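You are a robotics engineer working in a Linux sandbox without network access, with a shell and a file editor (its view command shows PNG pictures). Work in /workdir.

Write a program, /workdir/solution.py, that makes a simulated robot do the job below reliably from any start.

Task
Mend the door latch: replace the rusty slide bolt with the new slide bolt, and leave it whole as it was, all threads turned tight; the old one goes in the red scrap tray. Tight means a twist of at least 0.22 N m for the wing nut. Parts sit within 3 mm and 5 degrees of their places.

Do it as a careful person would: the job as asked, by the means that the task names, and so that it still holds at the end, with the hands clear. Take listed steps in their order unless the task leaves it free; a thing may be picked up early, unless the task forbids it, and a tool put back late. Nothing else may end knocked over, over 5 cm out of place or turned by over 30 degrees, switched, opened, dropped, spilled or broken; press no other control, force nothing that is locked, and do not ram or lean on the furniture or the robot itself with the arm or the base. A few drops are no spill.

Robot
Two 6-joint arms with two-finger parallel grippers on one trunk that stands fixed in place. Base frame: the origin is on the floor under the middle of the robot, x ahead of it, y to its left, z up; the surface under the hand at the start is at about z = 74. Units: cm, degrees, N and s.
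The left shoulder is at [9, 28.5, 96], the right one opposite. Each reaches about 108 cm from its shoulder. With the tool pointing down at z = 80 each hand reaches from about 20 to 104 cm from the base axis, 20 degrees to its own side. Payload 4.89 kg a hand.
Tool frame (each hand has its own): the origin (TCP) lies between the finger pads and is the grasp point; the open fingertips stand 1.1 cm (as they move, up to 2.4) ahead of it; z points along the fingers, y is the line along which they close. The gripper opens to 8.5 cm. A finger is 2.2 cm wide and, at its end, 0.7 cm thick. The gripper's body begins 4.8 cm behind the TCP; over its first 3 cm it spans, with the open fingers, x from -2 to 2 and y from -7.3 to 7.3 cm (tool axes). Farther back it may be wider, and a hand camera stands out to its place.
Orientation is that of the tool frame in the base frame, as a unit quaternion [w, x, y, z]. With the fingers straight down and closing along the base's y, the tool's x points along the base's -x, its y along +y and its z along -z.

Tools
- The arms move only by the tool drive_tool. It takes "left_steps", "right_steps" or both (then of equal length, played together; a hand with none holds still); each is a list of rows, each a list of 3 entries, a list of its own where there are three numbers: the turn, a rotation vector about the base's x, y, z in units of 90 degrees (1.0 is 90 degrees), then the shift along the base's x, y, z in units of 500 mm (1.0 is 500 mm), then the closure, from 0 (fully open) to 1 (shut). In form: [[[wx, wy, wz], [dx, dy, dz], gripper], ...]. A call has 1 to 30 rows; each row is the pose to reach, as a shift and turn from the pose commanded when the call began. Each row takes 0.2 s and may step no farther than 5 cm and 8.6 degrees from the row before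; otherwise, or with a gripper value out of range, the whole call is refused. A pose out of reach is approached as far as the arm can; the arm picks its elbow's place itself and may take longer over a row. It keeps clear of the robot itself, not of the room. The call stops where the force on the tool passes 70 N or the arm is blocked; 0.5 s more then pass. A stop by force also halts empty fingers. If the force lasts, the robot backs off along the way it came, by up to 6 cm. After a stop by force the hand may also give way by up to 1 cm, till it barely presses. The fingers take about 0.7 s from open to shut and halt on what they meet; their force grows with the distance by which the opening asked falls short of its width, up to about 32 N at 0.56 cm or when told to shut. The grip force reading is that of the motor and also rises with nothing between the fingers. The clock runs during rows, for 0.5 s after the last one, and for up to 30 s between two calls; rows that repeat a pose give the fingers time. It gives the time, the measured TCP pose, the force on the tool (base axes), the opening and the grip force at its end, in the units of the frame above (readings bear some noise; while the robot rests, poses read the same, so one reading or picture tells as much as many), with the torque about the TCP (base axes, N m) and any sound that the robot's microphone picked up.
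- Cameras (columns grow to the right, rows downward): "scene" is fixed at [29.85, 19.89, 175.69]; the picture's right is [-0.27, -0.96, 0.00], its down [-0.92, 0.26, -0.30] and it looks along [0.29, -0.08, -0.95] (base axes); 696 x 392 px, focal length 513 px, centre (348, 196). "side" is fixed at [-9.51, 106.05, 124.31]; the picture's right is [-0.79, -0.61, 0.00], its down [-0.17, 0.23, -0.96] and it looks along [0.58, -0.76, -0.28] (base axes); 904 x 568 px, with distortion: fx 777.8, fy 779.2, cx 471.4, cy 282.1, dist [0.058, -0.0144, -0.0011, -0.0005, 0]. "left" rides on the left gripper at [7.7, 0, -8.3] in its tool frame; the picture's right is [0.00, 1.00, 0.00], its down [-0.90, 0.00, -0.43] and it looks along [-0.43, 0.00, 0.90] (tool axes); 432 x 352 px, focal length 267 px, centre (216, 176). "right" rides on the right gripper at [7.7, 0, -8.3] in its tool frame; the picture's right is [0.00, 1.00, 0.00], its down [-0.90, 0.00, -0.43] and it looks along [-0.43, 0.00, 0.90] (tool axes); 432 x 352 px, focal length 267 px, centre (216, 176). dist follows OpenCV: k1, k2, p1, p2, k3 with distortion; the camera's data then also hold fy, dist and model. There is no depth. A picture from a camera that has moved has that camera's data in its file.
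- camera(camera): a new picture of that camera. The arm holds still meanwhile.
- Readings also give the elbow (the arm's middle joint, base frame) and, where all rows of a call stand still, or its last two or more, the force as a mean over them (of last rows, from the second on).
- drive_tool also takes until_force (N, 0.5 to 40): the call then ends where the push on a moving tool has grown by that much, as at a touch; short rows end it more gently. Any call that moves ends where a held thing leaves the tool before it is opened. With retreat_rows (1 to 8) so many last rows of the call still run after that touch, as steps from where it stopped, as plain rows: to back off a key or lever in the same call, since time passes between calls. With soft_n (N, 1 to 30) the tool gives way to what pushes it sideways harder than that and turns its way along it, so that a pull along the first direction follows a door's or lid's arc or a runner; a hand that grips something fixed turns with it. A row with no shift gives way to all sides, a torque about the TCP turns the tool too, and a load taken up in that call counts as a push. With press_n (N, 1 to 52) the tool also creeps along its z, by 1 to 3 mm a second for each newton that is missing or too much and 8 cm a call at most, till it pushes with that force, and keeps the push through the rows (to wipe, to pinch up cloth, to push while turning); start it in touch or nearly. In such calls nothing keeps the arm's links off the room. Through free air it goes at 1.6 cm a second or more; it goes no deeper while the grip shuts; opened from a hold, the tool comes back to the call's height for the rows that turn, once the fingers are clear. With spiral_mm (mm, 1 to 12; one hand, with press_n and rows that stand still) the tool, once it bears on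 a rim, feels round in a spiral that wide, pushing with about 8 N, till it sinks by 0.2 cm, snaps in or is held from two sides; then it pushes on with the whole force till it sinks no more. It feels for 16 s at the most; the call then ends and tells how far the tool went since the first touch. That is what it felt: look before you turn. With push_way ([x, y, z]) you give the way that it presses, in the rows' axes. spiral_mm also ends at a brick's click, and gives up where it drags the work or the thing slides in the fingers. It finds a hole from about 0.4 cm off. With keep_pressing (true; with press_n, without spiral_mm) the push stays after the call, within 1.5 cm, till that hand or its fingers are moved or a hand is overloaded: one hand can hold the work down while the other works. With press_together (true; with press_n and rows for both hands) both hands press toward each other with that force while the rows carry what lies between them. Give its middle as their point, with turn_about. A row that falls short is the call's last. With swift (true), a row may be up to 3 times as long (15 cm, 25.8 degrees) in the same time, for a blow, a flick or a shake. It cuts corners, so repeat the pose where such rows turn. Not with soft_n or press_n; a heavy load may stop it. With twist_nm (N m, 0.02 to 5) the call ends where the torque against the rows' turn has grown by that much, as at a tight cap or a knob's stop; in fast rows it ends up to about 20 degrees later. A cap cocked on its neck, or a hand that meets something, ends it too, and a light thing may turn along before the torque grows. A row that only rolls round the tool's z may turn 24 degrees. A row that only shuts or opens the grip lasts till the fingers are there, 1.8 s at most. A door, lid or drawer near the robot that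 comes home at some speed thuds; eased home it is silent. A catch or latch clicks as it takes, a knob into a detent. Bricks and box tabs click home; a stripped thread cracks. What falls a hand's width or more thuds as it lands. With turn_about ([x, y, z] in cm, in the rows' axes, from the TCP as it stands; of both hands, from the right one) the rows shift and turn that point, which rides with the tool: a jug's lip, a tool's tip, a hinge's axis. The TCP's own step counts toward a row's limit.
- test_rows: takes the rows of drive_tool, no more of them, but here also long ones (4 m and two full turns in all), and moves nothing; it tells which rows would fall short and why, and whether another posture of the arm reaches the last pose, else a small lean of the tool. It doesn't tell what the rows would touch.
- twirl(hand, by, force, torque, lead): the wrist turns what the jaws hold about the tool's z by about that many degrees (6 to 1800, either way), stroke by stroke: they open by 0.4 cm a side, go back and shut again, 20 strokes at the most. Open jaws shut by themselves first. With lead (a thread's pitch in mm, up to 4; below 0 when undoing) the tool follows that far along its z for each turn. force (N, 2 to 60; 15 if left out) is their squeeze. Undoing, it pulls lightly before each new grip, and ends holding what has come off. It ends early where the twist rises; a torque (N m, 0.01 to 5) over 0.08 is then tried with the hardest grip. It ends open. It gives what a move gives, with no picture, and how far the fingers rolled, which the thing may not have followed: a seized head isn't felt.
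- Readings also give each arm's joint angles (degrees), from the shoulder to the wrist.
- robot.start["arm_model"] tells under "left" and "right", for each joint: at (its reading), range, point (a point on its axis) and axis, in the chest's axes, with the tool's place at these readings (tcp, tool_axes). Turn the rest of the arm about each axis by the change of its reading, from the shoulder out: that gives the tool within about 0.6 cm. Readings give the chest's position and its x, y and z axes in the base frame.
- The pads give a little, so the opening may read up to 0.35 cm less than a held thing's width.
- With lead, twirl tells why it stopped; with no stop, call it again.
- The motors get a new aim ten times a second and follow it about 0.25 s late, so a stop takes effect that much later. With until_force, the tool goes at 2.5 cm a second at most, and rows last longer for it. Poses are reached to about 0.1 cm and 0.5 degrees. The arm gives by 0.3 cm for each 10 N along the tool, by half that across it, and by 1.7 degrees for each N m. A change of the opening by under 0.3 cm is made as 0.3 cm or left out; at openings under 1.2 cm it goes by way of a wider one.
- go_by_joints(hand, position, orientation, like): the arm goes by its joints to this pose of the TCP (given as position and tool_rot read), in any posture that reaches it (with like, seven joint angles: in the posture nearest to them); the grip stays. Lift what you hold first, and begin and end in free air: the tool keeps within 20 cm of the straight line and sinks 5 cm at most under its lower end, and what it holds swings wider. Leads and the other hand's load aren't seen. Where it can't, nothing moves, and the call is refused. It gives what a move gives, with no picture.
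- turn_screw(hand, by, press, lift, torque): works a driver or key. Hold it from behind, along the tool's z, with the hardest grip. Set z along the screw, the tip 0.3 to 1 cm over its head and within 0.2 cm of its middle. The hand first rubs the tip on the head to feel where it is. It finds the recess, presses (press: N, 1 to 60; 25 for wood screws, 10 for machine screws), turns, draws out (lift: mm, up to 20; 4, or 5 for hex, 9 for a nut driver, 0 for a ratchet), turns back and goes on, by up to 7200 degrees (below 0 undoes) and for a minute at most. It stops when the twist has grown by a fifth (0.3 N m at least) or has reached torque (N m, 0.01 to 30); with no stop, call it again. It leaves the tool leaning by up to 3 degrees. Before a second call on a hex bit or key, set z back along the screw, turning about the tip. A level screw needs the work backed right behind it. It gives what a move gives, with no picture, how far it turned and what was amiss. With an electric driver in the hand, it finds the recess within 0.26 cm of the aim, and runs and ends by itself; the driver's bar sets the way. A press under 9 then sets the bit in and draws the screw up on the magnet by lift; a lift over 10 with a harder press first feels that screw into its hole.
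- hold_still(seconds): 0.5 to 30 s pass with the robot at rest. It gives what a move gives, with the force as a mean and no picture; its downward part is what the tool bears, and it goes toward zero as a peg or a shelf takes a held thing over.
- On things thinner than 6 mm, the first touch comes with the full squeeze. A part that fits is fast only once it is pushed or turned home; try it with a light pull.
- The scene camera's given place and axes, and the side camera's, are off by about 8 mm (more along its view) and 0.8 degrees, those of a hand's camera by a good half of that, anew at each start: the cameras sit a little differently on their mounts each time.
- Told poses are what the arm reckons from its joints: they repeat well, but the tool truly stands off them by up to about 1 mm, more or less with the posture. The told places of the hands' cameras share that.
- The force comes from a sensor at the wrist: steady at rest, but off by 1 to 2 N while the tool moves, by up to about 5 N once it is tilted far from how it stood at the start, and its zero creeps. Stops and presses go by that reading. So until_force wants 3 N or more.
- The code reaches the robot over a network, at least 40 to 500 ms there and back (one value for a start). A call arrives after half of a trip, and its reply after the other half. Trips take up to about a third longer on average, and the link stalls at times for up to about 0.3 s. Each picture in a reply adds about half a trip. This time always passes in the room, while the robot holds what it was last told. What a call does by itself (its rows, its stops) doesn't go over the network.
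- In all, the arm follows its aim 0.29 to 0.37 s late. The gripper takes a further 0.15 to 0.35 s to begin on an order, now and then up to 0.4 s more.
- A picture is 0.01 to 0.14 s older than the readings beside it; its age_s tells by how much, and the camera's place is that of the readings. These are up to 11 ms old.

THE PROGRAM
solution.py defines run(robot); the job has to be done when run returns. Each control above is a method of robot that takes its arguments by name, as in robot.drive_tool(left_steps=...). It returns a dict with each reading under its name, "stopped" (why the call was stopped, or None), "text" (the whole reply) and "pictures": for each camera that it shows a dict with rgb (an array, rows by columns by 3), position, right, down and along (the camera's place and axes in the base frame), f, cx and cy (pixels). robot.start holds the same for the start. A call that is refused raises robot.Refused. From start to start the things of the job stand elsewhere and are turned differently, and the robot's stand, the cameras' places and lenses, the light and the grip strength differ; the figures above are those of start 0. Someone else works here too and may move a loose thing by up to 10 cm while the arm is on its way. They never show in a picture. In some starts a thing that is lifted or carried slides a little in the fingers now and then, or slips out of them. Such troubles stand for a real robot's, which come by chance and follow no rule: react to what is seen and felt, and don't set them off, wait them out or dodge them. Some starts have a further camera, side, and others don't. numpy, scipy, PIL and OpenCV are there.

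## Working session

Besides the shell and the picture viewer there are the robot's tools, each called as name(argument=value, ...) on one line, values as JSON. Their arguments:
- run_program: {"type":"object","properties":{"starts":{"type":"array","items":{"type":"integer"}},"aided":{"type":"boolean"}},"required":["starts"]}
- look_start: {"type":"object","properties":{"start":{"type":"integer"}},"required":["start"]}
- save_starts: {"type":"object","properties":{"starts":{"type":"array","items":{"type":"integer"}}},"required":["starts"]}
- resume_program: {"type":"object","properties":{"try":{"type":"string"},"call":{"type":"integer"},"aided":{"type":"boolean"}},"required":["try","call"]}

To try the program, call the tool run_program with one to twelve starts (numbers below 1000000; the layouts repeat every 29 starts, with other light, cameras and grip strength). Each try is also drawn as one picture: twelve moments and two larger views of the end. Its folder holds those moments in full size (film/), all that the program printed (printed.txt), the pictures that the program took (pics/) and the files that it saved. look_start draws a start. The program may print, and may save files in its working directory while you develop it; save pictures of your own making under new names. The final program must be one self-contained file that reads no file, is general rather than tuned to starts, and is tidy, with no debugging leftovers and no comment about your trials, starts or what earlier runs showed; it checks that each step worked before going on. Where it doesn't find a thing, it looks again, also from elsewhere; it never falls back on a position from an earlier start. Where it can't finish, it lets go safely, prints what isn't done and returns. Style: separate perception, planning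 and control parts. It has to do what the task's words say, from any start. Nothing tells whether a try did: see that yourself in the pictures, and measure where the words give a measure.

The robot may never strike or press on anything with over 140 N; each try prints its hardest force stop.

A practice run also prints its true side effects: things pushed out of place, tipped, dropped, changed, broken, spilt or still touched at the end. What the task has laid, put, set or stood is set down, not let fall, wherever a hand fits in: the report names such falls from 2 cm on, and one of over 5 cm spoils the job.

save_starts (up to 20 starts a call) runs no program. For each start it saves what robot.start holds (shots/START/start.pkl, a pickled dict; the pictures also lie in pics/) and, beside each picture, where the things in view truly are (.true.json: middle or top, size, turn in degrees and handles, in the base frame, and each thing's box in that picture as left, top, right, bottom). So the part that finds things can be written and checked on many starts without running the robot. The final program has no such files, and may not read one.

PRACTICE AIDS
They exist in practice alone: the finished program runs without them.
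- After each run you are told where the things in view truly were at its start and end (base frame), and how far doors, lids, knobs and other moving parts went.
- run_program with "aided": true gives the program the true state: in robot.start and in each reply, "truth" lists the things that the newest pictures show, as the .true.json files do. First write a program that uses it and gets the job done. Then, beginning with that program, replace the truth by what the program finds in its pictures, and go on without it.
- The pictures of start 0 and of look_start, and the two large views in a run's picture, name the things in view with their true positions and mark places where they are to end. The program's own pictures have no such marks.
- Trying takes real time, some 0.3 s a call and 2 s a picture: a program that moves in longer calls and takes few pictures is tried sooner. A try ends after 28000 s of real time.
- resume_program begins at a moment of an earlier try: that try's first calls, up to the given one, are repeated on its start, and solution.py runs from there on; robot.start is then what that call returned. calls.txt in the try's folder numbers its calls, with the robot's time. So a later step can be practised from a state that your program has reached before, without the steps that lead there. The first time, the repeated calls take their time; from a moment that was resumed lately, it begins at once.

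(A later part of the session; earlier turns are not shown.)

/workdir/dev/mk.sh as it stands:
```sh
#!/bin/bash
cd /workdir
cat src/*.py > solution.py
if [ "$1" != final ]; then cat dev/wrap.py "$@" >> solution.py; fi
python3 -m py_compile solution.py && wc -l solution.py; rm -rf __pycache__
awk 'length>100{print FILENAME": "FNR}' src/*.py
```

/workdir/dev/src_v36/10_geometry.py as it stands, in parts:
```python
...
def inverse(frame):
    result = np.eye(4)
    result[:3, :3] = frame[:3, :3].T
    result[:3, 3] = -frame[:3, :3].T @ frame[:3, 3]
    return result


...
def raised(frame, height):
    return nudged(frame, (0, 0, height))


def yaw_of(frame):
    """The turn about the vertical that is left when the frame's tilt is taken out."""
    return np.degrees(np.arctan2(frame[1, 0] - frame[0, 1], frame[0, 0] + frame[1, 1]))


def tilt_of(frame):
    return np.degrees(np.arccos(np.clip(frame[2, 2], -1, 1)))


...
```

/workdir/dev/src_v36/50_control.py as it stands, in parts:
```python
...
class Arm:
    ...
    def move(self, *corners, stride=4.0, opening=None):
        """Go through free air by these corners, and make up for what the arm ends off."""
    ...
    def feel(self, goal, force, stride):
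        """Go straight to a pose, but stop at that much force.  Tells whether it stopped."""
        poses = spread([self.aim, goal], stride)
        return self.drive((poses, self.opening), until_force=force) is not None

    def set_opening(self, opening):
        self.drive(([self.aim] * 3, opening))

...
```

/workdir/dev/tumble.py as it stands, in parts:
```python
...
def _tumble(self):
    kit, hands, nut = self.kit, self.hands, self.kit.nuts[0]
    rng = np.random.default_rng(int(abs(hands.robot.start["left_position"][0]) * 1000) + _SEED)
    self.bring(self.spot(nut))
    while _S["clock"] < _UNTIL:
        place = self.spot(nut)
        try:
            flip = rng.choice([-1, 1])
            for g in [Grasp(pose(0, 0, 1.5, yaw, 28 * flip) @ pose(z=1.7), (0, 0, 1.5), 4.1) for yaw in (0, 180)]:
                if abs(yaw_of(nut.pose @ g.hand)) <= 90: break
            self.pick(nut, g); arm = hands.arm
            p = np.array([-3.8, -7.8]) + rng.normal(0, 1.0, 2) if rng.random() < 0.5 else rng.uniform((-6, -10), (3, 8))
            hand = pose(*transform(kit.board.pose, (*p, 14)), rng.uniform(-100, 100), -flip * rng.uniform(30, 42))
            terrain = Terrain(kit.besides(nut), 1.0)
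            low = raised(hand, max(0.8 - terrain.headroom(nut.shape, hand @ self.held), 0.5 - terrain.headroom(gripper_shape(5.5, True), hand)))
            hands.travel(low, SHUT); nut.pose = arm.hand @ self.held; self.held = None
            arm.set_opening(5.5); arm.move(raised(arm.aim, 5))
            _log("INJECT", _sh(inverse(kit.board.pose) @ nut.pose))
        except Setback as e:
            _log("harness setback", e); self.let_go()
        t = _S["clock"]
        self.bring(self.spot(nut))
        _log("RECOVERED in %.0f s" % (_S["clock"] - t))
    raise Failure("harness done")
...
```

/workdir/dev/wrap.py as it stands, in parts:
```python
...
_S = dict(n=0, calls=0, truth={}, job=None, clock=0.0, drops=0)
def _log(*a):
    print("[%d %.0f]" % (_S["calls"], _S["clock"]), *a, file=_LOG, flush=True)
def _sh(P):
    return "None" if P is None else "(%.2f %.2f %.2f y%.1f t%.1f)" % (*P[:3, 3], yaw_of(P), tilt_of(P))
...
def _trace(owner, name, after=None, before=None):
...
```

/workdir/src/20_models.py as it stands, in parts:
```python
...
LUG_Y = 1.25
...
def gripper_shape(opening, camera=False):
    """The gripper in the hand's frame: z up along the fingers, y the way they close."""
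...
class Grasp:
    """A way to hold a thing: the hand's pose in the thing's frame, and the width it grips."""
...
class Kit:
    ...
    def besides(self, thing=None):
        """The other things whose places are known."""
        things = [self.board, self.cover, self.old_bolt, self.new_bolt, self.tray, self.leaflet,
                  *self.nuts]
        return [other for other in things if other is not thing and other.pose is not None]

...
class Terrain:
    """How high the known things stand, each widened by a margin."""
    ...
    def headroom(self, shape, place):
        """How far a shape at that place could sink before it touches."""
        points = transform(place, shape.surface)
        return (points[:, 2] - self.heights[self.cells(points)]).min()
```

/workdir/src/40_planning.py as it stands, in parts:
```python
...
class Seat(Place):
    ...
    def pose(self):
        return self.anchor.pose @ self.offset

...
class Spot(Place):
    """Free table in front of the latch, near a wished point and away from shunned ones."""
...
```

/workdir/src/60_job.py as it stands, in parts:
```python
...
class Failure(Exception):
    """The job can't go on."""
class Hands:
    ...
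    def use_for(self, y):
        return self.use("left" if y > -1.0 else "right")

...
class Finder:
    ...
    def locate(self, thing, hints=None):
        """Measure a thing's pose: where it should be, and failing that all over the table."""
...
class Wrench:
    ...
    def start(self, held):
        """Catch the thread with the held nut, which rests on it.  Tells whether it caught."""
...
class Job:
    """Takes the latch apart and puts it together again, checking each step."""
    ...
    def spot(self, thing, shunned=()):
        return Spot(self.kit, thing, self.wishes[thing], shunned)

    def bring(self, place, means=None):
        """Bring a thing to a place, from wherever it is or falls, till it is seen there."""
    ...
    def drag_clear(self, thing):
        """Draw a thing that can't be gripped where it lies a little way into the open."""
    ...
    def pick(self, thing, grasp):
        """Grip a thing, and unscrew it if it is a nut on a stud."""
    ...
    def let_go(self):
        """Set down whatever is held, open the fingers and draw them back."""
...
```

run_program(starts=[611,612,613,614,615,616], aided=true)

```text
start 611: the program ran to its end; ended at 449 s after 297 calls; force stops 0; side effects: none; picture: runs/033_start611/film.png
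truly, at the start (base frame, cm): new slide bolt middle [43.0, 23.5, 76.0], turned 92.0 degrees; latch cover middle [69.5, 10.0, 78.7], turned -90.0 degrees; wing nut middle [65.1, 10.0, 78.8], turned -90.0 degrees; wing nut middle [73.9, 10.0, 78.8], turned -90.0 degrees; rusty slide bolt middle [69.5, 10.8, 78.6], turned -90.0 degrees; red scrap tray top [70.5, -17.5, 74.4], turned -90.0 degrees; red scrap tray middle [70.5, -17.5, 75.5], turned -90.0 degrees; leaflet middle [91.5, 14.9, 87.3], turned -86.0 degrees
truly, at the end (base frame, cm): new slide bolt middle [58.0, 11.8, 76.0], turned -91.0 degrees; latch cover middle [69.5, 10.0, 78.7], turned -90.0 degrees; wing nut middle [65.1, 10.0, 78.8], turned -90.0 degrees; wing nut middle [73.9, 10.0, 78.8], turned -90.0 degrees; rusty slide bolt middle [69.5, 10.8, 78.6], turned -90.0 degrees; red scrap tray top [70.5, -17.5, 74.4], turned -90.0 degrees
Stopped: it is no longer where it was.  Not done: side.
calls 297 clock 449.4 pics 74

start 612: the program ran to its end; ended at 1037 s after 626 calls; force stops 0; side effects: none; picture: runs/033_start612/film.png
truly, at the start (base frame, cm): new slide bolt middle [63.7, 34.1, 76.0], turned -178.0 degrees; latch cover middle [74.5, -5.0, 78.7], turned -90.0 degrees; wing nut middle [70.1, -5.0, 78.8], turned -90.0 degrees; wing nut middle [78.9, -5.0, 78.8], turned -90.0 degrees; rusty slide bolt middle [74.5, -4.2, 78.6], turned -90.0 degrees; red scrap tray top [75.5, -32.5, 74.4], turned -90.0 degrees; red scrap tray middle [75.5, -32.5, 75.5], turned -90.0 degrees
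truly, at the end (base frame, cm): new slide bolt middle [54.6, 15.0, 76.0], turned -90.0 degrees; latch cover middle [74.5, -5.0, 78.7], turned -90.0 degrees; wing nut middle [70.1, -5.0, 78.8], turned -90.0 degrees; wing nut middle [78.9, -5.0, 78.8], turned -90.0 degrees; rusty slide bolt middle [74.5, -4.2, 78.6], turned -90.0 degrees; red scrap tray top [75.5, -32.5, 74.4], turned -90.0 degrees
Stopped: harness done.  Not done: side.
calls 626 clock 1037.4 pics 149

start 613: the program ran to its end; ended at 325 s after 207 calls; force stops 0; side effects: pressed on grey table with the arm or base; picture: runs/033_start613/film.png
truly, at the start (base frame, cm): new slide bolt middle [48.4, 9.7, 76.0], turned 111.0 degrees; latch cover middle [69.5, -5.0, 78.7], turned -90.0 degrees; wing nut middle [65.1, -5.0, 78.8], turned -90.0 degrees; wing nut middle [73.9, -5.0, 78.8], turned -90.0 degrees; rusty slide bolt middle [69.5, -4.2, 78.6], turned -90.0 degrees; red scrap tray top [70.5, -32.5, 74.4], turned -90.0 degrees; red scrap tray middle [70.5, -32.5, 75.5], turned -90.0 degrees; leaflet middle [90.4, 2.5, 87.3], turned -90.0 degrees
truly, at the end (base frame, cm): new slide bolt middle [48.0, -13.6, 76.0], turned 72.0 degrees; latch cover middle [69.5, -5.0, 78.7], turned -90.0 degrees; wing nut middle [65.1, -5.0, 78.8], turned -90.0 degrees; wing nut middle [73.9, -5.0, 78.8], turned -90.0 degrees; rusty slide bolt middle [69.5, -4.2, 78.6], turned -90.0 degrees; red scrap tray top [70.5, -32.5, 74.4], turned -90.0 degrees
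Stopped: it is no longer where it was.  Not done: side.
calls 207 clock 324.7 pics 56

start 614: the program ran to its end; ended at 151 s after 100 calls; force stops 0; side effects: none; picture: runs/033_start614/film.png
truly, at the start (base frame, cm): new slide bolt middle [57.1, -6.9, 76.0], turned -45.0 degrees; latch cover middle [74.5, -10.0, 78.7], turned -90.0 degrees; wing nut middle [70.1, -10.0, 78.8], turned -90.0 degrees; wing nut middle [78.9, -10.0, 78.8], turned -90.0 degrees; rusty slide bolt middle [74.5, -9.2, 78.6], turned -90.0 degrees; red scrap tray top [75.5, -37.5, 74.4], turned -90.0 degrees; red scrap tray middle [75.5, -37.5, 75.5], turned -90.0 degrees
truly, at the end (base frame, cm): new slide bolt middle [62.2, -14.9, 76.0], turned 86.0 degrees; latch cover middle [74.5, -10.0, 78.7], turned -90.0 degrees; wing nut middle [70.1, -10.0, 78.8], turned -90.0 degrees; wing nut middle [78.9, -10.0, 78.8], turned -90.0 degrees; rusty slide bolt middle [74.5, -9.2, 78.6], turned -90.0 degrees; red scrap tray top [75.5, -37.5, 74.4], turned -90.0 degrees
Stopped: it slipped in the fingers.  Not done: side.
calls 100 clock 150.7 pics 28

start 615: the program ran to its end; ended at 1052 s after 555 calls; force stops 0; side effects: none; picture: runs/033_start615/film.png
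truly, at the start (base frame, cm): new slide bolt middle [72.6, 35.3, 76.0], turned 133.0 degrees; latch cover middle [69.5, 0.0, 78.7], turned -90.0 degrees; wing nut middle [65.1, 0.0, 78.8], turned -90.0 degrees; wing nut middle [73.9, 0.0, 78.8], turned -90.0 degrees; rusty slide bolt middle [69.5, 0.8, 78.6], turned -90.0 degrees; red scrap tray top [70.5, -27.5, 74.4], turned -90.0 degrees; red scrap tray middle [70.5, -27.5, 75.5], turned -90.0 degrees
truly, at the end (base frame, cm): new slide bolt middle [49.5, 20.0, 76.0], turned -90.0 degrees; latch cover middle [69.5, 0.0, 78.7], turned -90.0 degrees; wing nut middle [65.1, 0.0, 78.8], turned -90.0 degrees; wing nut middle [73.9, 0.0, 78.8], turned -90.0 degrees; rusty slide bolt middle [69.5, 0.8, 78.6], turned -90.0 degrees; red scrap tray top [70.6, -27.9, 74.4], turned -89.0 degrees
Stopped: harness done.  Not done: side.
calls 555 clock 1051.5 pics 129

start 616: the program ran to its end; ended at 888 s after 511 calls; force stops 0; side effects: none; picture: runs/033_start616/film.png
truly, at the start (base frame, cm): new slide bolt middle [60.8, 23.2, 76.0], turned -167.0 degrees; latch cover middle [69.5, 5.0, 78.7], turned -90.0 degrees; wing nut middle [65.1, 5.0, 78.8], turned -90.0 degrees; wing nut middle [73.9, 5.0, 78.8], turned -90.0 degrees; rusty slide bolt middle [69.5, 5.8, 78.6], turned -90.0 degrees; red scrap tray top [70.5, -22.5, 74.4], turned -90.0 degrees; red scrap tray middle [70.5, -22.5, 75.5], turned -90.0 degrees; leaflet middle [97.6, 18.9, 87.3], turned -90.0 degrees
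truly, at the end (base frame, cm): new slide bolt middle [54.2, 15.8, 76.0], turned -71.0 degrees; latch cover middle [69.5, 5.0, 78.7], turned -90.0 degrees; wing nut middle [65.1, 5.0, 78.8], turned -90.0 degrees; wing nut middle [73.9, 5.0, 78.8], turned -90.0 degrees; rusty slide bolt middle [69.5, 5.8, 78.6], turned -90.0 degrees; red scrap tray top [70.7, -22.5, 74.4], turned -90.0 degrees
Stopped: it slipped in the fingers.  Not done: side.
calls 511 clock 887.7 pics 128
```

```bash
cd /workdir && dev/mk.sh final && python3 dev/fb.py 033 | cut -c1-420
```

```text
1784 solution.py
== runs/033_start611
 * [74 112] new b @(59,26,0.0 t0) Sp:g0.4/t0 @(50,30,0.0 t0) OK 47
 * [128 192] new b @(54,-7,0.0 t0) @(54,-7,0.0 t0) Sp:g0.4/t0 @(50,30,0.0 t0) OK 60
== runs/033_start612

== runs/033_start613
 * [74 114] new b @(57,11,0.0 t0) @(57,11,0.0 t0) Sp:g0.4/t0 @(49,15,0.0 t0) OK 53
== runs/033_start614

== runs/033_start615
 * [190 354] new b @(54,15,0.0 t0) Sp:g0.4/t0 @(49,20,0.0 t0) OK 60
 * [336 648] new b @(55,-16,0.0 t0) Sp:g0.4/t0 @(49,20,0.0 t0) OK 68
 * [444 848] new b @(56,-19,0.0 t0) @(56,-19,0.0 t0) Sp:g3.2/t0 @(49,20,0.0 t0) OK 75
== runs/033_start616
 * [139 233] new b @(64,22,0.0 t0) @(64,22,0.0 t0) Sp:g0.4/t0 @(50,25,0.0 t0) OK 61
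```

```bash
cd /workdir && cat > dev/side.py <<'E'


# ---- practice only: lay the new bolt on its side next to the board or tray ----
def _side(self):
    kit, hands, b = self.kit, self.hands, self.kit.new_bolt
    rng = np.random.default_rng(int(abs(hands.robot.start["left_position"][0]) * 1000) + _SEED)
    while _S["clock"] < _UNTIL:
        self.bring(self.spot(b))
        T, T2 = Terrain(kit.besides(b), 0.0), Terrain(kit.besides(b), 0.8)
        T3, way = Terrain(kit.besides(b), 0.2), None
        for _ in range(20000):
            yaw = rng.choice([0, 90, 180, -90]) + rng.normal(0, 4); s = rng.choice([-1, 1])
            P = kit.board.pose @ pose(rng.uniform(-13, 2), rng.uniform(-20, 18), 1.58, yaw) @ pose(pitch=90 * s)
            if T3.headroom(b.shape, P) < -0.05 or T2.headroom(b.shape, P) > -0.3: continue
            for flip in (0, 180):
                g = Grasp(pose(0, LUG_Y, 2.9, 0, -48 * s) @ pose(0, 0, 1.5, flip), (0, LUG_Y, 2.9), 2.96)
                h = P @ g.hand
                if abs(yaw_of(h)) > 110 or abs(yaw_of(b.pose @ g.hand)) > 110: continue
                if T3.headroom(gripper_shape(4.5, True), b.pose @ g.hand) < 0: continue
                up = max(0.1 - T3.headroom(gripper_shape(4.0, True), h), 0.0)
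                if up < 1.0: way = g, raised(h, up)
            if way: break
        g, h = way
        t = _S["clock"]
        try:
            hands.use_for(P[1, 3] + 6)
            self.pick(b, g); arm = hands.arm
            arm.move(raised(arm.aim, 10)); arm.move(raised(h, 10)); arm.move(raised(h, 2)); arm.feel(h, 4, 0.4)
            b.pose = arm.hand @ self.held; self.held = None
            arm.set_opening(4.0); arm.move(arm.aim @ pose(z=4)); arm.move(raised(arm.aim, 6))
            _log("INJECT", "new bolt", _sh(inverse(kit.board.pose) @ b.pose))
            t = _S["clock"]; b.misses, b.drags = [], []
            if rng.random() < 0.6:
                self.finder.locate(b)
                if tilt_of(b.pose) > 30: self.drag_clear(b)
        except Setback as e:
            _log("harness setback", e)
        self.let_go()
        self.bring(self.spot(b))
        _log("RECOVERED in %.0f s" % (_S["clock"] - t))
    raise Failure("harness done")
_holds = Spot.holds
Spot.holds = lambda self: self.set_down and _holds(self)
Job.steps = lambda self: [("survey", self.finder.survey), ("side", lambda: _side(self))]
_trace(Job, "drag_clear", lambda r, s, th: "DRAG")
_SEED, _UNTIL = 2, 1000
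E
python3 - <<'E'
s=open('/workdir/dev/side.py').read()
s=s.replace('''    while _S["clock"] < _UNTIL:
        self.bring(self.spot(b))
''','''    self.bring(self.spot(b))
    while _S["clock"] < _UNTIL:
''')
open('/workdir/dev/side.py','w').write(s)
E
dev/mk.sh dev/side.py
```

```text
1929 solution.py
```

run_program(starts=[611,612,613,614,615,616], aided=true)

```text
start 611: the program ran to its end; ended at 1037 s after 662 calls; force stops 0; side effects: none; picture: runs/034_start611/film.png
truly, at the start (base frame, cm): new slide bolt middle [43.0, 23.5, 76.0], turned 92.0 degrees; latch cover middle [69.5, 10.0, 78.7], turned -90.0 degrees; wing nut middle [65.1, 10.0, 78.8], turned -90.0 degrees; wing nut middle [73.9, 10.0, 78.8], turned -90.0 degrees; rusty slide bolt middle [69.5, 10.8, 78.6], turned -90.0 degrees; red scrap tray top [70.5, -17.5, 74.4], turned -90.0 degrees; red scrap tray middle [70.5, -17.5, 75.5], turned -90.0 degrees; leaflet middle [91.5, 14.9, 87.3], turned -86.0 degrees
truly, at the end (base frame, cm): new slide bolt middle [49.5, 29.9, 76.0], turned -92.0 degrees; latch cover middle [69.5, 10.0, 78.7], turned -90.0 degrees; wing nut middle [65.1, 10.0, 78.8], turned -90.0 degrees; wing nut middle [73.9, 10.0, 78.8], turned -90.0 degrees; rusty slide bolt middle [69.5, 10.8, 78.6], turned -90.0 degrees; red scrap tray top [70.6, -17.6, 74.4], turned -90.0 degrees
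new bolt: it is no longer where it was
new bolt: it slipped in the fingers
Stopped: harness done.  Not done: side.
calls 662 clock 1037.0 pics 136

start 612: the program ran to its end; ended at 1093 s after 661 calls; force stops 0; side effects: none; picture: runs/034_start612/film.png
truly, at the start (base frame, cm): new slide bolt middle [63.7, 34.1, 76.0], turned -178.0 degrees; latch cover middle [74.5, -5.0, 78.7], turned -90.0 degrees; wing nut middle [70.1, -5.0, 78.8], turned -90.0 degrees; wing nut middle [78.9, -5.0, 78.8], turned -90.0 degrees; rusty slide bolt middle [74.5, -4.2, 78.6], turned -90.0 degrees; red scrap tray top [75.5, -32.5, 74.4], turned -90.0 degrees; red scrap tray middle [75.5, -32.5, 75.5], turned -90.0 degrees
truly, at the end (base frame, cm): new slide bolt middle [55.0, 14.9, 76.0], turned -91.0 degrees; latch cover middle [74.5, -5.0, 78.7], turned -90.0 degrees; wing nut middle [70.1, -5.0, 78.8], turned -90.0 degrees; wing nut middle [78.9, -5.0, 78.8], turned -90.0 degrees; rusty slide bolt middle [74.5, -4.2, 78.6], turned -90.0 degrees; red scrap tray top [75.5, -32.5, 74.4], turned -90.0 degrees
Stopped: harness done.  Not done: side.
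calls 661 clock 1093.1 pics 134

start 613: the program ran to its end; ended at 1104 s after 684 calls; force stops 0; side effects: none; picture: runs/034_start613/film.png
truly, at the start (base frame, cm): new slide bolt middle [48.4, 9.7, 76.0], turned 111.0 degrees; latch cover middle [69.5, -5.0, 78.7], turned -90.0 degrees; wing nut middle [65.1, -5.0, 78.8], turned -90.0 degrees; wing nut middle [73.9, -5.0, 78.8], turned -90.0 degrees; rusty slide bolt middle [69.5, -4.2, 78.6], turned -90.0 degrees; red scrap tray top [70.5, -32.5, 74.4], turned -90.0 degrees; red scrap tray middle [70.5, -32.5, 75.5], turned -90.0 degrees; leaflet middle [90.4, 2.5, 87.3], turned -90.0 degrees
truly, at the end (base frame, cm): new slide bolt middle [49.7, 14.9, 76.0], turned -93.0 degrees; latch cover middle [69.5, -5.0, 78.7], turned -90.0 degrees; wing nut middle [65.1, -5.0, 78.8], turned -90.0 degrees; wing nut middle [73.9, -5.0, 78.8], turned -90.0 degrees; rusty slide bolt middle [69.5, -4.2, 78.6], turned -90.0 degrees; red scrap tray top [70.6, -32.5, 74.4], turned -90.0 degrees
Stopped: harness done.  Not done: side.
calls 684 clock 1103.5 pics 134

start 614: the program ran to its end; ended at 1043 s after 655 calls; force stops 0; side effects: none; picture: runs/034_start614/film.png
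truly, at the start (base frame, cm): new slide bolt middle [57.1, -6.9, 76.0], turned -45.0 degrees; latch cover middle [74.5, -10.0, 78.7], turned -90.0 degrees; wing nut middle [70.1, -10.0, 78.8], turned -90.0 degrees; wing nut middle [78.9, -10.0, 78.8], turned -90.0 degrees; rusty slide bolt middle [74.5, -9.2, 78.6], turned -90.0 degrees; red scrap tray top [75.5, -37.5, 74.4], turned -90.0 degrees; red scrap tray middle [75.5, -37.5, 75.5], turned -90.0 degrees
truly, at the end (base frame, cm): new slide bolt middle [54.6, 10.0, 76.0], turned -45.0 degrees; latch cover middle [74.5, -10.0, 78.7], turned -90.0 degrees; wing nut middle [70.1, -10.0, 78.8], turned -90.0 degrees; wing nut middle [78.9, -10.0, 78.8], turned -90.0 degrees; rusty slide bolt middle [74.5, -9.2, 78.6], turned -90.0 degrees; red scrap tray top [75.5, -37.5, 74.4], turned -90.0 degrees
new bolt: it slipped in the fingers
Stopped: harness done.  Not done: side.
calls 655 clock 1042.6 pics 127

start 615: the program ran to its end; ended at 1028 s after 548 calls; force stops 0; side effects: none; picture: runs/034_start615/film.png
truly, at the start (base frame, cm): new slide bolt middle [72.6, 35.3, 76.0], turned 133.0 degrees; latch cover middle [69.5, 0.0, 78.7], turned -90.0 degrees; wing nut middle [65.1, 0.0, 78.8], turned -90.0 degrees; wing nut middle [73.9, 0.0, 78.8], turned -90.0 degrees; rusty slide bolt middle [69.5, 0.8, 78.6], turned -90.0 degrees; red scrap tray top [70.5, -27.5, 74.4], turned -90.0 degrees; red scrap tray middle [70.5, -27.5, 75.5], turned -90.0 degrees
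truly, at the end (base frame, cm): new slide bolt middle [49.5, 19.9, 76.0], turned -90.0 degrees; latch cover middle [69.5, 0.0, 78.7], turned -90.0 degrees; wing nut middle [65.1, 0.0, 78.8], turned -90.0 degrees; wing nut middle [73.9, 0.0, 78.8], turned -90.0 degrees; rusty slide bolt middle [69.5, 0.8, 78.6], turned -90.0 degrees; red scrap tray top [70.5, -27.5, 74.4], turned -90.0 degrees
Stopped: harness done.  Not done: side.
calls 548 clock 1027.4 pics 109

start 616: the program ran to its end; ended at 1076 s after 607 calls; force stops 0; side effects: none; picture: runs/034_start616/film.png
truly, at the start (base frame, cm): new slide bolt middle [60.8, 23.2, 76.0], turned -167.0 degrees; latch cover middle [69.5, 5.0, 78.7], turned -90.0 degrees; wing nut middle [65.1, 5.0, 78.8], turned -90.0 degrees; wing nut middle [73.9, 5.0, 78.8], turned -90.0 degrees; rusty slide bolt middle [69.5, 5.8, 78.6], turned -90.0 degrees; red scrap tray top [70.5, -22.5, 74.4], turned -90.0 degrees; red scrap tray middle [70.5, -22.5, 75.5], turned -90.0 degrees; leaflet middle [97.6, 18.9, 87.3], turned -90.0 degrees
truly, at the end (base frame, cm): new slide bolt middle [49.4, 24.8, 76.0], turned -93.0 degrees; latch cover middle [69.5, 5.0, 78.7], turned -90.0 degrees; wing nut middle [65.1, 5.0, 78.8], turned -90.0 degrees; wing nut middle [73.9, 5.0, 78.8], turned -90.0 degrees; rusty slide bolt middle [69.5, 5.8, 78.6], turned -90.0 degrees; red scrap tray top [70.5, -22.5, 74.4], turned -90.0 degrees
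new bolt: it slipped in the fingers
new bolt: it slipped in the fingers
Stopped: harness done.  Not done: side.
calls 607 clock 1076.2 pics 133
```

```bash
cd /workdir && dev/mk.sh final && python3 dev/fb.py 034 | cut -c1-520
```

```text
1784 solution.py
== runs/034_start611
 * [108 160] new b @(61,25,1.7 t90) Sp:g0.6/t31 putFalse Sp:g0.6/t31 @(38,27,0.3 t15 E0.4/t0.0) Sp:g0.4/t0 @(50,30,0.0 t0) OK 102
 * [193 285] new b @(58,-7,1.8 t96) Sp:g0.6/t32 !pick:GONE @(57,-1,1.8 t100) Sp:g0.6/t32 !put:SLIP @(46,30,0.0 t0) Sp:g0.4/t0 @(50,30,0.0 t0) OK 113
 * [291 430] new b @(64,25,1.6 t90) DRAG @(65,28,1.5 t87) Sp:g0.6/t28 @(49,30,0.0 t0) OK 78
 * [356 542] new b @(61,-9,1.7 t90) DRAG @(58,-8,1.6 t91) Sp:g0.6/t32 putFalse Sp:g0.6/t32 @(38,27,0.0 t0) Sp:g0.4/t0 @(50,30,0.0 t0) OK 137
 * [461 701] new b @(59,-0,1.8 t98) Sp:g0.6/t32 @(49,30,1.7 t93) Sp:g0.6/t32 @(51,30,0.0 t0) OK 90
 * [528 814] new b @(60,22,1.8 t98) Sp:g0.6/t32 @(50,30,0.0 t0) OK 47
 * [572 883] new b @(59,0,1.8 t98) Sp:g0.6/t31 @(51,30,0.0 t0) OK 48
 * [616 954] new b @(60,24,1.7 t91) DRAG @(57,24,1.7 t93) Sp:g0.6/t31 @(50,30,0.0 t0) OK 80
== runs/034_start612
 * [102 149] new b @(65,7,1.6 t90) Sp:g0.6/t32 @(55,15,0.0 t0) OK 49
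 * [151 231] new b @(62,-23,1.7 t90) Sp:g0.6/t32 @(55,15,0.0 t0) OK 57
 * [205 311] new b @(64,4,1.7 t90) Sp:g0.6/t32 @(53,15,1.6 t91) Sp:g0.6/t31 @(56,15,0.0 t0) OK 83
 * [272 419] new b @(63,11,1.7 t90) DRAG @(62,14,1.6 t90) Sp:g0.6/t31 @(54,15,0.0 t0) OK 76
 * [330 518] new b @(64,8,1.7 t90) DRAG @(62,8,1.6 t91) Sp:g0.6/t31 @(55,15,0.0 t0) OK 81
 * [388 622] new b @(65,12,1.6 t90) DRAG @(62,11,1.6 t90) Sp:g0.6/t32 @(55,15,0.0 t0) OK 78
 * [446 722] new b @(65,6,1.7 t90) DRAG @(65,6,1.8 t99) Sp:g0.6/t32 @(55,15,0.0 t0) OK 77
 * [505 822] new b @(64,4,1.6 t90) Sp:g0.6/t32 @(55,15,0.0 t0) OK 48
 * [549 896] new b @(62,10,1.6 t90) DRAG @(62,11,0.0 t0) Sp:g0.4/t0 @(55,15,0.0 t0) OK 76
 * [614 1008] new b @(62,-18,1.6 t90) DRAG @(59,-17,1.6 t90) Sp:g0.6/t32 @(55,15,0.0 t0) OK 81
== runs/034_start613
 * [102 149] new b @(59,1,1.6 t90) DRAG @(57,2,1.6 t92) Sp:g0.6/t31 @(50,15,0.0 t0) OK 93
 * [189 269] new b @(57,-18,1.8 t100) DRAG @(55,-19,1.7 t95) Sp:g0.6/t32 @(50,15,0.0 t0) OK 85
 * [249 384] new b @(57,-21,1.6 t90) Sp:g0.6/t32 @(49,15,0.0 t0) OK 52
 * [294 461] new b @(59,10,1.6 t90) DRAG @(59,10,1.6 t90) Sp:g0.6/t31 @(49,15,0.0 t0) OK 78
 * [353 563] new b @(60,10,1.6 t90) Sp:g0.6/t31 @(50,15,0.0 t0) OK 46
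 * [443 697] new b @(69,11,1.6 t90) DRAG @(68,14,1.6 t90) Sp:g0.6/t31 @(50,15,0.0 t0) OK 79
 * [502 804] new b @(57,-20,1.8 t100) Sp:g0.6/t31 @(50,15,0.0 t0) OK 57
 * [555 884] new b @(59,12,1.5 t89) Sp:g0.6/t30 @(49,15,0.0 t0) OK 47
 * [600 953] new b @(60,-3,1.8 t100) Sp:g0.6/t36 @(49,13,1.7 t93) Sp:g0.6/t31 @(48,15,1.7 t94) Sp:g0.6/t32 @(50,15,0.0 t0) OK 146
== runs/034_start614
 * [149 219] new b @(65,6,1.7 t91) DRAG @(64,7,1.6 t90) Sp:g0.6/t31 @(55,10,0.0 t0) OK 88
 * [219 334] new b @(62,-25,1.6 t90) DRAG @(59,-25,1.6 t91) Sp:g0.6/t31 !put:SLIP @(58,-23,1.6 t90) Sp:g0.6/t32 @(54,10,0.0 t0) OK 123
 * [305 480] new b @(64,1,1.7 t90) DRAG @(62,2,1.6 t92) Sp:g0.6/t32 @(54,10,0.0 t0) OK 88
 * [382 599] new b @(65,-28,1.6 t90) DRAG @(62,-27,1.5 t87) Sp:g0.6/t29 @(56,10,1.6 t89) Sp:g0.6/t31 @(54,10,0.0 t0) OK 127
 * [464 749] new b @(64,-0,1.6 t90) Sp:g0.6/t42 @(55,10,0.0 t0) OK 55
 * [523 833] new b @(62,-26,1.6 t90) DRAG @(60,-26,1.6 t93) Sp:g0.6/t32 @(55,10,0.0 t0) OK 85
== runs/034_start615
 * [107 187] new b @(57,-10,1.8 t100) DRAG @(55,-7,1.7 t96) Sp:g0.6/t31 @(50,20,0.0 t0) OK 113
 * [192 328] new b @(66,15,1.6 t90) DRAG @(65,17,1.6 t90) Sp:g0.6/t32 @(48,20,1.7 t94) Sp:g0.6/t32 @(51,20,0.0 t0) OK 141
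 * [273 497] new b @(60,10,1.8 t100) DRAG @(57,10,1.6 t91) Sp:g0.6/t31 @(50,20,0.0 t0) OK 96
 * [339 628] new b @(58,-16,1.6 t90) Sp:g0.6/t31 @(52,20,0.0 t0) OK 69
 * [391 723] new b @(60,-4,1.7 t99) DRAG @(57,-4,1.7 t94) Sp:g0.6/t32 @(50,20,0.0 t0) OK 102
 * [454 859] new b @(59,-10,1.6 t90) DRAG @(58,-7,1.7 t96) Sp:g0.6/t31 @(50,20,0.0 t0) OK 100
== runs/034_start616
 * [129 200] new b @(58,-5,1.7 t90) DRAG @(56,-2,1.7 t95) Sp:g0.6/t31 @(49,25,0.0 t0) OK 89
 * [187 314] new b @(60,5,1.8 t99) DRAG @(57,4,1.6 t90) Sp:g0.6/t31 @(49,25,0.0 t0) OK 85
 * [245 425] new b @(58,16,1.7 t91) Sp:g0.6/t31 !put:SLIP @(55,18,1.6 t90) Sp:g0.6/t32 @(49,25,0.0 t0) OK 97
 * [362 622] new b @(58,20,1.7 t90) Sp:g0.6/t32 @(49,25,0.0 t0) OK 51
 * [406 701] new b @(63,20,1.6 t90) Sp:g0.6/t41 @(50,25,0.0 t0) OK 54
 * [517 905] new b @(59,21,1.7 t90) DRAG @(59,24,1.6 t90) Sp:g0.6/t31 @(49,25,0.0 t0) OK 87
 * [575 1019] new b @(59,20,1.7 t90) Sp:g0.6/t31 @(49,25,0.0 t0) OK 53
```

```bash
cd /workdir && ls -d runs/022* | sed 's/.*start//' | tr '\n' ' '; python3 dev/tb.py 022 | grep -c DRAG;  python3 dev/tb.py 022 | grep -o DRAG | wc -l; python3 dev/tb.py 022 | grep -c '^ \*'; python3 dev/tb.py 022 | grep -c ' OK '; dev/mk.sh dev/tumble.py
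```

```text
377 378 379 380 381 382 383 384 385 386 387 388 11
52
76
75
1913 solution.py
```

run_program(starts=[377,378,379,380,381,382,383,384,385,386,387,388], aided=true)

```text
start 377: the program ran to its end; ended at 912 s after 509 calls; force stops 0; side effects: none; picture: runs/035_start377/film.png
truly, at the start (base frame, cm): new slide bolt middle [57.8, 30.5, 76.0], turned -159.0 degrees; latch cover middle [69.5, 10.0, 78.7], turned -90.0 degrees; wing nut middle [65.1, 10.0, 78.8], turned -90.0 degrees; wing nut middle [73.9, 10.0, 78.8], turned -90.0 degrees; rusty slide bolt middle [69.5, 10.8, 78.6], turned -90.0 degrees; red scrap tray top [70.5, -17.5, 74.4], turned -90.0 degrees; red scrap tray middle [70.5, -17.5, 75.5], turned -90.0 degrees; leaflet middle [92.7, 14.8, 87.3], turned -93.0 degrees
truly, at the end (base frame, cm): new slide bolt middle [57.8, 30.5, 76.0], turned -159.0 degrees; latch cover middle [69.5, 10.0, 78.8], turned -90.0 degrees; wing nut middle [47.5, -3.9, 75.1], turned 135.0 degrees; wing nut middle [73.9, 10.0, 78.8], turned -90.0 degrees; rusty slide bolt middle [69.5, 10.7, 78.6], turned -89.0 degrees; red scrap tray top [70.5, -17.5, 74.4], turned -90.0 degrees
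wing nut: it slipped in the fingers
wing nut: the fingers missed it
wing nut: the fingers missed it
wing nut: it slipped in the fingers
Stopped: harness done.  Not done: tumble.
calls 509 clock 911.5 pics 113

start 378: the program ran to its end; ended at 941 s after 632 calls; force stops 0; side effects: none; picture: runs/035_start378/film.png
truly, at the start (base frame, cm): new slide bolt middle [73.1, 25.3, 76.0], turned -78.0 degrees; latch cover middle [74.5, -5.0, 78.7], turned -90.0 degrees; wing nut middle [70.1, -5.0, 78.8], turned -90.0 degrees; wing nut middle [78.9, -5.0, 78.8], turned -90.0 degrees; rusty slide bolt middle [74.5, -4.2, 78.6], turned -90.0 degrees; red scrap tray top [75.5, -32.5, 74.4], turned -90.0 degrees; red scrap tray middle [75.5, -32.5, 75.5], turned -90.0 degrees
truly, at the end (base frame, cm): new slide bolt middle [73.1, 25.3, 76.0], turned -78.0 degrees; latch cover middle [74.5, -5.0, 78.8], turned -90.0 degrees; wing nut middle [52.5, -18.7, 75.1], turned -180.0 degrees; wing nut middle [78.9, -5.0, 78.8], turned -90.0 degrees; rusty slide bolt middle [74.5, -4.1, 78.6], turned -89.0 degrees; red scrap tray top [75.5, -32.5, 74.4], turned -90.0 degrees
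wing nut: it slipped in the fingers
Stopped: harness done.  Not done: tumble.
calls 632 clock 940.6 pics 144

start 379: the program ran to its end; ended at 1559 s after 883 calls; force stops 0; side effects: none; picture: runs/035_start379/film.png
truly, at the start (base frame, cm): new slide bolt middle [43.0, 23.5, 76.0], turned 92.0 degrees; latch cover middle [69.5, 10.0, 78.7], turned -90.0 degrees; wing nut middle [65.1, 10.0, 78.8], turned -90.0 degrees; wing nut middle [73.9, 10.0, 78.8], turned -90.0 degrees; rusty slide bolt middle [69.5, 10.8, 78.6], turned -90.0 degrees; red scrap tray top [70.5, -17.5, 74.4], turned -90.0 degrees; red scrap tray middle [70.5, -17.5, 75.5], turned -90.0 degrees
truly, at the end (base frame, cm): new slide bolt middle [43.0, 23.5, 76.0], turned 92.0 degrees; latch cover middle [69.5, 10.0, 78.8], turned -90.0 degrees; wing nut middle [47.6, -4.3, 75.1], turned 93.0 degrees; wing nut middle [73.9, 10.0, 78.8], turned -90.0 degrees; rusty slide bolt middle [69.5, 10.7, 78.6], turned -89.0 degrees; red scrap tray top [70.5, -17.5, 74.4], turned -90.0 degrees
wing nut: the fingers missed it
wing nut: the fingers missed it
wing nut: the fingers missed it
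Stopped: harness done.  Not done: tumble.
calls 883 clock 1558.7 pics 184

start 380: the program ran to its end; ended at 1090 s after 650 calls; force stops 0; side effects: none; picture: runs/035_start380/film.png
truly, at the start (base frame, cm): new slide bolt middle [63.7, 34.1, 76.0], turned -178.0 degrees; latch cover middle [74.5, -5.0, 78.7], turned -90.0 degrees; wing nut middle [70.1, -5.0, 78.8], turned -90.0 degrees; wing nut middle [78.9, -5.0, 78.8], turned -90.0 degrees; rusty slide bolt middle [74.5, -4.2, 78.6], turned -90.0 degrees; red scrap tray top [75.5, -32.5, 74.4], turned -90.0 degrees; red scrap tray middle [75.5, -32.5, 75.5], turned -90.0 degrees
truly, at the end (base frame, cm): new slide bolt middle [63.7, 34.1, 76.0], turned -178.0 degrees; latch cover middle [74.5, -5.0, 78.8], turned -90.0 degrees; wing nut middle [52.4, -19.0, 75.1], turned -90.0 degrees; wing nut middle [78.9, -5.0, 78.8], turned -90.0 degrees; rusty slide bolt middle [74.5, -4.2, 78.6], turned -89.0 degrees; red scrap tray top [75.5, -32.5, 74.4], turned -90.0 degrees
wing nut: it slipped in the fingers
Stopped: harness done.  Not done: tumble.
calls 650 clock 1089.4 pics 143

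start 381: the program ran to its end; ended at 1073 s after 603 calls; force stops 0; side effects: none; picture: runs/035_start381/film.png
truly, at the start (base frame, cm): new slide bolt middle [48.4, 9.7, 76.0], turned 111.0 degrees; latch cover middle [69.5, -5.0, 78.7], turned -90.0 degrees; wing nut middle [65.1, -5.0, 78.8], turned -90.0 degrees; wing nut middle [73.9, -5.0, 78.8], turned -90.0 degrees; rusty slide bolt middle [69.5, -4.2, 78.6], turned -90.0 degrees; red scrap tray top [70.5, -32.5, 74.4], turned -90.0 degrees; red scrap tray middle [70.5, -32.5, 75.5], turned -90.0 degrees; leaflet middle [90.4, 2.5, 87.3], turned -90.0 degrees
truly, at the end (base frame, cm): new slide bolt middle [48.4, 9.7, 76.0], turned 111.0 degrees; latch cover middle [69.5, -5.0, 78.8], turned -90.0 degrees; wing nut middle [47.6, -19.3, 75.1], turned 94.0 degrees; wing nut middle [73.9, -5.0, 78.8], turned -90.0 degrees; rusty slide bolt middle [69.5, -4.3, 78.6], turned -89.0 degrees; red scrap tray top [70.5, -32.5, 74.4], turned -90.0 degrees
Stopped: harness done.  Not done: tumble.
calls 603 clock 1073.0 pics 130

start 382: the program ran to its end; ended at 1046 s after 655 calls; force stops 0; side effects: none; picture: runs/035_start382/film.png
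truly, at the start (base frame, cm): new slide bolt middle [57.1, -6.9, 76.0], turned -45.0 degrees; latch cover middle [74.5, -10.0, 78.7], turned -90.0 degrees; wing nut middle [70.1, -10.0, 78.8], turned -90.0 degrees; wing nut middle [78.9, -10.0, 78.8], turned -90.0 degrees; rusty slide bolt middle [74.5, -9.2, 78.6], turned -90.0 degrees; red scrap tray top [75.5, -37.5, 74.4], turned -90.0 degrees; red scrap tray middle [75.5, -37.5, 75.5], turned -90.0 degrees
truly, at the end (base frame, cm): new slide bolt middle [57.1, -6.9, 76.0], turned -45.0 degrees; latch cover middle [74.5, -10.0, 78.8], turned -90.0 degrees; wing nut middle [52.6, -24.0, 75.1], turned 89.0 degrees; wing nut middle [78.9, -10.0, 78.8], turned -90.0 degrees; rusty slide bolt middle [74.5, -9.2, 78.6], turned -90.0 degrees; red scrap tray top [75.5, -37.5, 74.4], turned -90.0 degrees
wing nut: it slipped in the fingers
wing nut: the fingers missed it
wing nut: it slipped in the fingers
Stopped: harness done.  Not done: tumble.
calls 655 clock 1045.9 pics 139

start 383: the program ran to its end; ended at 909 s after 474 calls; force stops 0; side effects: none; picture: runs/035_start383/film.png
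truly, at the start (base frame, cm): new slide bolt middle [72.6, 35.3, 76.0], turned 133.0 degrees; latch cover middle [69.5, 0.0, 78.7], turned -90.0 degrees; wing nut middle [65.1, 0.0, 78.8], turned -90.0 degrees; wing nut middle [73.9, 0.0, 78.8], turned -90.0 degrees; rusty slide bolt middle [69.5, 0.8, 78.6], turned -90.0 degrees; red scrap tray top [70.5, -27.5, 74.4], turned -90.0 degrees; red scrap tray middle [70.5, -27.5, 75.5], turned -90.0 degrees
truly, at the end (base frame, cm): new slide bolt middle [72.6, 35.3, 76.0], turned 133.0 degrees; latch cover middle [69.5, 0.0, 78.8], turned -90.0 degrees; wing nut middle [47.3, -13.9, 75.1], turned 88.0 degrees; wing nut middle [73.9, 0.0, 78.8], turned -90.0 degrees; rusty slide bolt middle [69.5, 0.8, 78.6], turned -90.0 degrees; red scrap tray top [70.5, -27.5, 74.4], turned -90.0 degrees
wing nut: it slipped in the fingers
Stopped: harness done.  Not done: tumble.
calls 474 clock 908.7 pics 107

start 384: the program ran to its end; ended at 1110 s after 666 calls; force stops 0; side effects: none; picture: runs/035_start384/film.png
truly, at the start (base frame, cm): new slide bolt middle [60.8, 23.2, 76.0], turned -167.0 degrees; latch cover middle [69.5, 5.0, 78.7], turned -90.0 degrees; wing nut middle [65.1, 5.0, 78.8], turned -90.0 degrees; wing nut middle [73.9, 5.0, 78.8], turned -90.0 degrees; rusty slide bolt middle [69.5, 5.8, 78.6], turned -90.0 degrees; red scrap tray top [70.5, -22.5, 74.4], turned -90.0 degrees; red scrap tray middle [70.5, -22.5, 75.5], turned -90.0 degrees
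truly, at the end (base frame, cm): new slide bolt middle [60.8, 23.2, 76.0], turned -167.0 degrees; latch cover middle [69.5, 5.0, 78.8], turned -90.0 degrees; wing nut middle [47.5, -9.1, 75.1], turned -5.0 degrees; wing nut middle [73.9, 5.0, 78.8], turned -90.0 degrees; rusty slide bolt middle [69.5, 6.1, 78.6], turned -89.0 degrees; red scrap tray top [70.5, -22.5, 74.4], turned -90.0 degrees
wing nut: it slipped in the fingers
wing nut: it slipped in the fingers
wing nut: it slipped in the fingers
wing nut: the fingers missed it
Stopped: harness done.  Not done: tumble.
calls 666 clock 1110.1 pics 136

start 385: the program ran to its end; ended at 994 s after 546 calls; force stops 0; side effects: none; picture: runs/035_start385/film.png
truly, at the start (base frame, cm): new slide bolt middle [70.8, 34.4, 76.0], turned -8.0 degrees; latch cover middle [69.5, 5.0, 78.7], turned -90.0 degrees; wing nut middle [65.1, 5.0, 78.8], turned -90.0 degrees; wing nut middle [73.9, 5.0, 78.8], turned -90.0 degrees; rusty slide bolt middle [69.5, 5.8, 78.6], turned -90.0 degrees; red scrap tray top [70.5, -22.5, 74.4], turned -90.0 degrees; red scrap tray middle [70.5, -22.5, 75.5], turned -90.0 degrees; leaflet middle [93.9, 9.6, 87.3], turned -86.0 degrees
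truly, at the end (base frame, cm): new slide bolt middle [70.8, 34.4, 76.0], turned -8.0 degrees; latch cover middle [69.5, 5.0, 78.8], turned -90.0 degrees; wing nut middle [47.5, -9.0, 75.1], turned -88.0 degrees; wing nut middle [73.9, 5.0, 78.8], turned -90.0 degrees; rusty slide bolt middle [69.5, 5.7, 78.6], turned -91.0 degrees; red scrap tray top [70.5, -22.5, 74.4], turned -90.0 degrees
Stopped: harness done.  Not done: tumble.
calls 546 clock 994.3 pics 111

start 386: the program ran to its end; ended at 969 s after 531 calls; force stops 0; side effects: none; picture: runs/035_start386/film.png
truly, at the start (base frame, cm): new slide bolt middle [61.8, 21.7, 76.0], turned -106.0 degrees; latch cover middle [74.5, -5.0, 78.7], turned -90.0 degrees; wing nut middle [70.1, -5.0, 78.8], turned -90.0 degrees; wing nut middle [78.9, -5.0, 78.8], turned -90.0 degrees; rusty slide bolt middle [74.5, -4.2, 78.6], turned -90.0 degrees; red scrap tray top [75.5, -32.5, 74.4], turned -90.0 degrees; red scrap tray middle [75.5, -32.5, 75.5], turned -90.0 degrees
truly, at the end (base frame, cm): new slide bolt middle [61.8, 21.7, 76.0], turned -106.0 degrees; latch cover middle [74.5, -5.0, 78.8], turned -90.0 degrees; wing nut middle [52.1, -18.8, 75.1], turned -94.0 degrees; wing nut middle [78.9, -5.0, 78.8], turned -90.0 degrees; rusty slide bolt middle [74.5, -4.2, 78.6], turned -90.0 degrees; red scrap tray top [76.3, -32.8, 74.4], turned -91.0 degrees
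wing nut: the fingers missed it
Stopped: harness done.  Not done: tumble.
calls 531 clock 969.3 pics 115

start 387: the program ran to its end; ended at 947 s after 520 calls; force stops 0; side effects: none; picture: runs/035_start387/film.png
truly, at the start (base frame, cm): new slide bolt middle [72.9, 17.5, 76.0], turned -8.0 degrees; latch cover middle [69.5, -5.0, 78.7], turned -90.0 degrees; wing nut middle [65.1, -5.0, 78.8], turned -90.0 degrees; wing nut middle [73.9, -5.0, 78.8], turned -90.0 degrees; rusty slide bolt middle [69.5, -4.2, 78.6], turned -90.0 degrees; red scrap tray top [70.5, -32.5, 74.4], turned -90.0 degrees; red scrap tray middle [70.5, -32.5, 75.5], turned -90.0 degrees
truly, at the end (base frame, cm): new slide bolt middle [72.9, 17.5, 76.0], turned -8.0 degrees; latch cover middle [69.5, -5.0, 78.8], turned -90.0 degrees; wing nut middle [48.2, -21.5, 75.1], turned -34.0 degrees; wing nut middle [73.9, -5.0, 78.8], turned -90.0 degrees; rusty slide bolt middle [69.5, -4.3, 78.6], turned -90.0 degrees; red scrap tray top [70.5, -32.5, 74.4], turned -90.0 degrees
wing nut: the fingers missed it
wing nut: the fingers missed it
Stopped: harness done.  Not done: tumble.
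calls 520 clock 946.8 pics 116

start 388: the program ran to its end; ended at 958 s after 612 calls; force stops 0; side effects: none; picture: runs/035_start388/film.png
truly, at the start (base frame, cm): new slide bolt middle [67.6, 31.0, 76.0], turned 39.0 degrees; latch cover middle [79.5, 10.0, 78.7], turned -90.0 degrees; wing nut middle [75.1, 10.0, 78.8], turned -90.0 degrees; wing nut middle [83.9, 10.0, 78.8], turned -90.0 degrees; rusty slide bolt middle [79.5, 10.8, 78.6], turned -90.0 degrees; red scrap tray top [80.5, -17.5, 74.4], turned -90.0 degrees; red scrap tray middle [80.5, -17.5, 75.5], turned -90.0 degrees
truly, at the end (base frame, cm): new slide bolt middle [67.6, 31.0, 76.0], turned 39.0 degrees; latch cover middle [79.5, 10.0, 78.8], turned -90.0 degrees; wing nut middle [57.6, -4.0, 75.1], turned -43.0 degrees; wing nut middle [83.9, 10.0, 78.8], turned -90.0 degrees; rusty slide bolt middle [79.5, 10.8, 78.6], turned -90.0 degrees; red scrap tray top [80.5, -17.5, 74.4], turned -90.0 degrees
wing nut: it slipped in the fingers
wing nut: it slipped in the fingers
Stopped: harness done.  Not done: tumble.
calls 612 clock 958.3 pics 134
```

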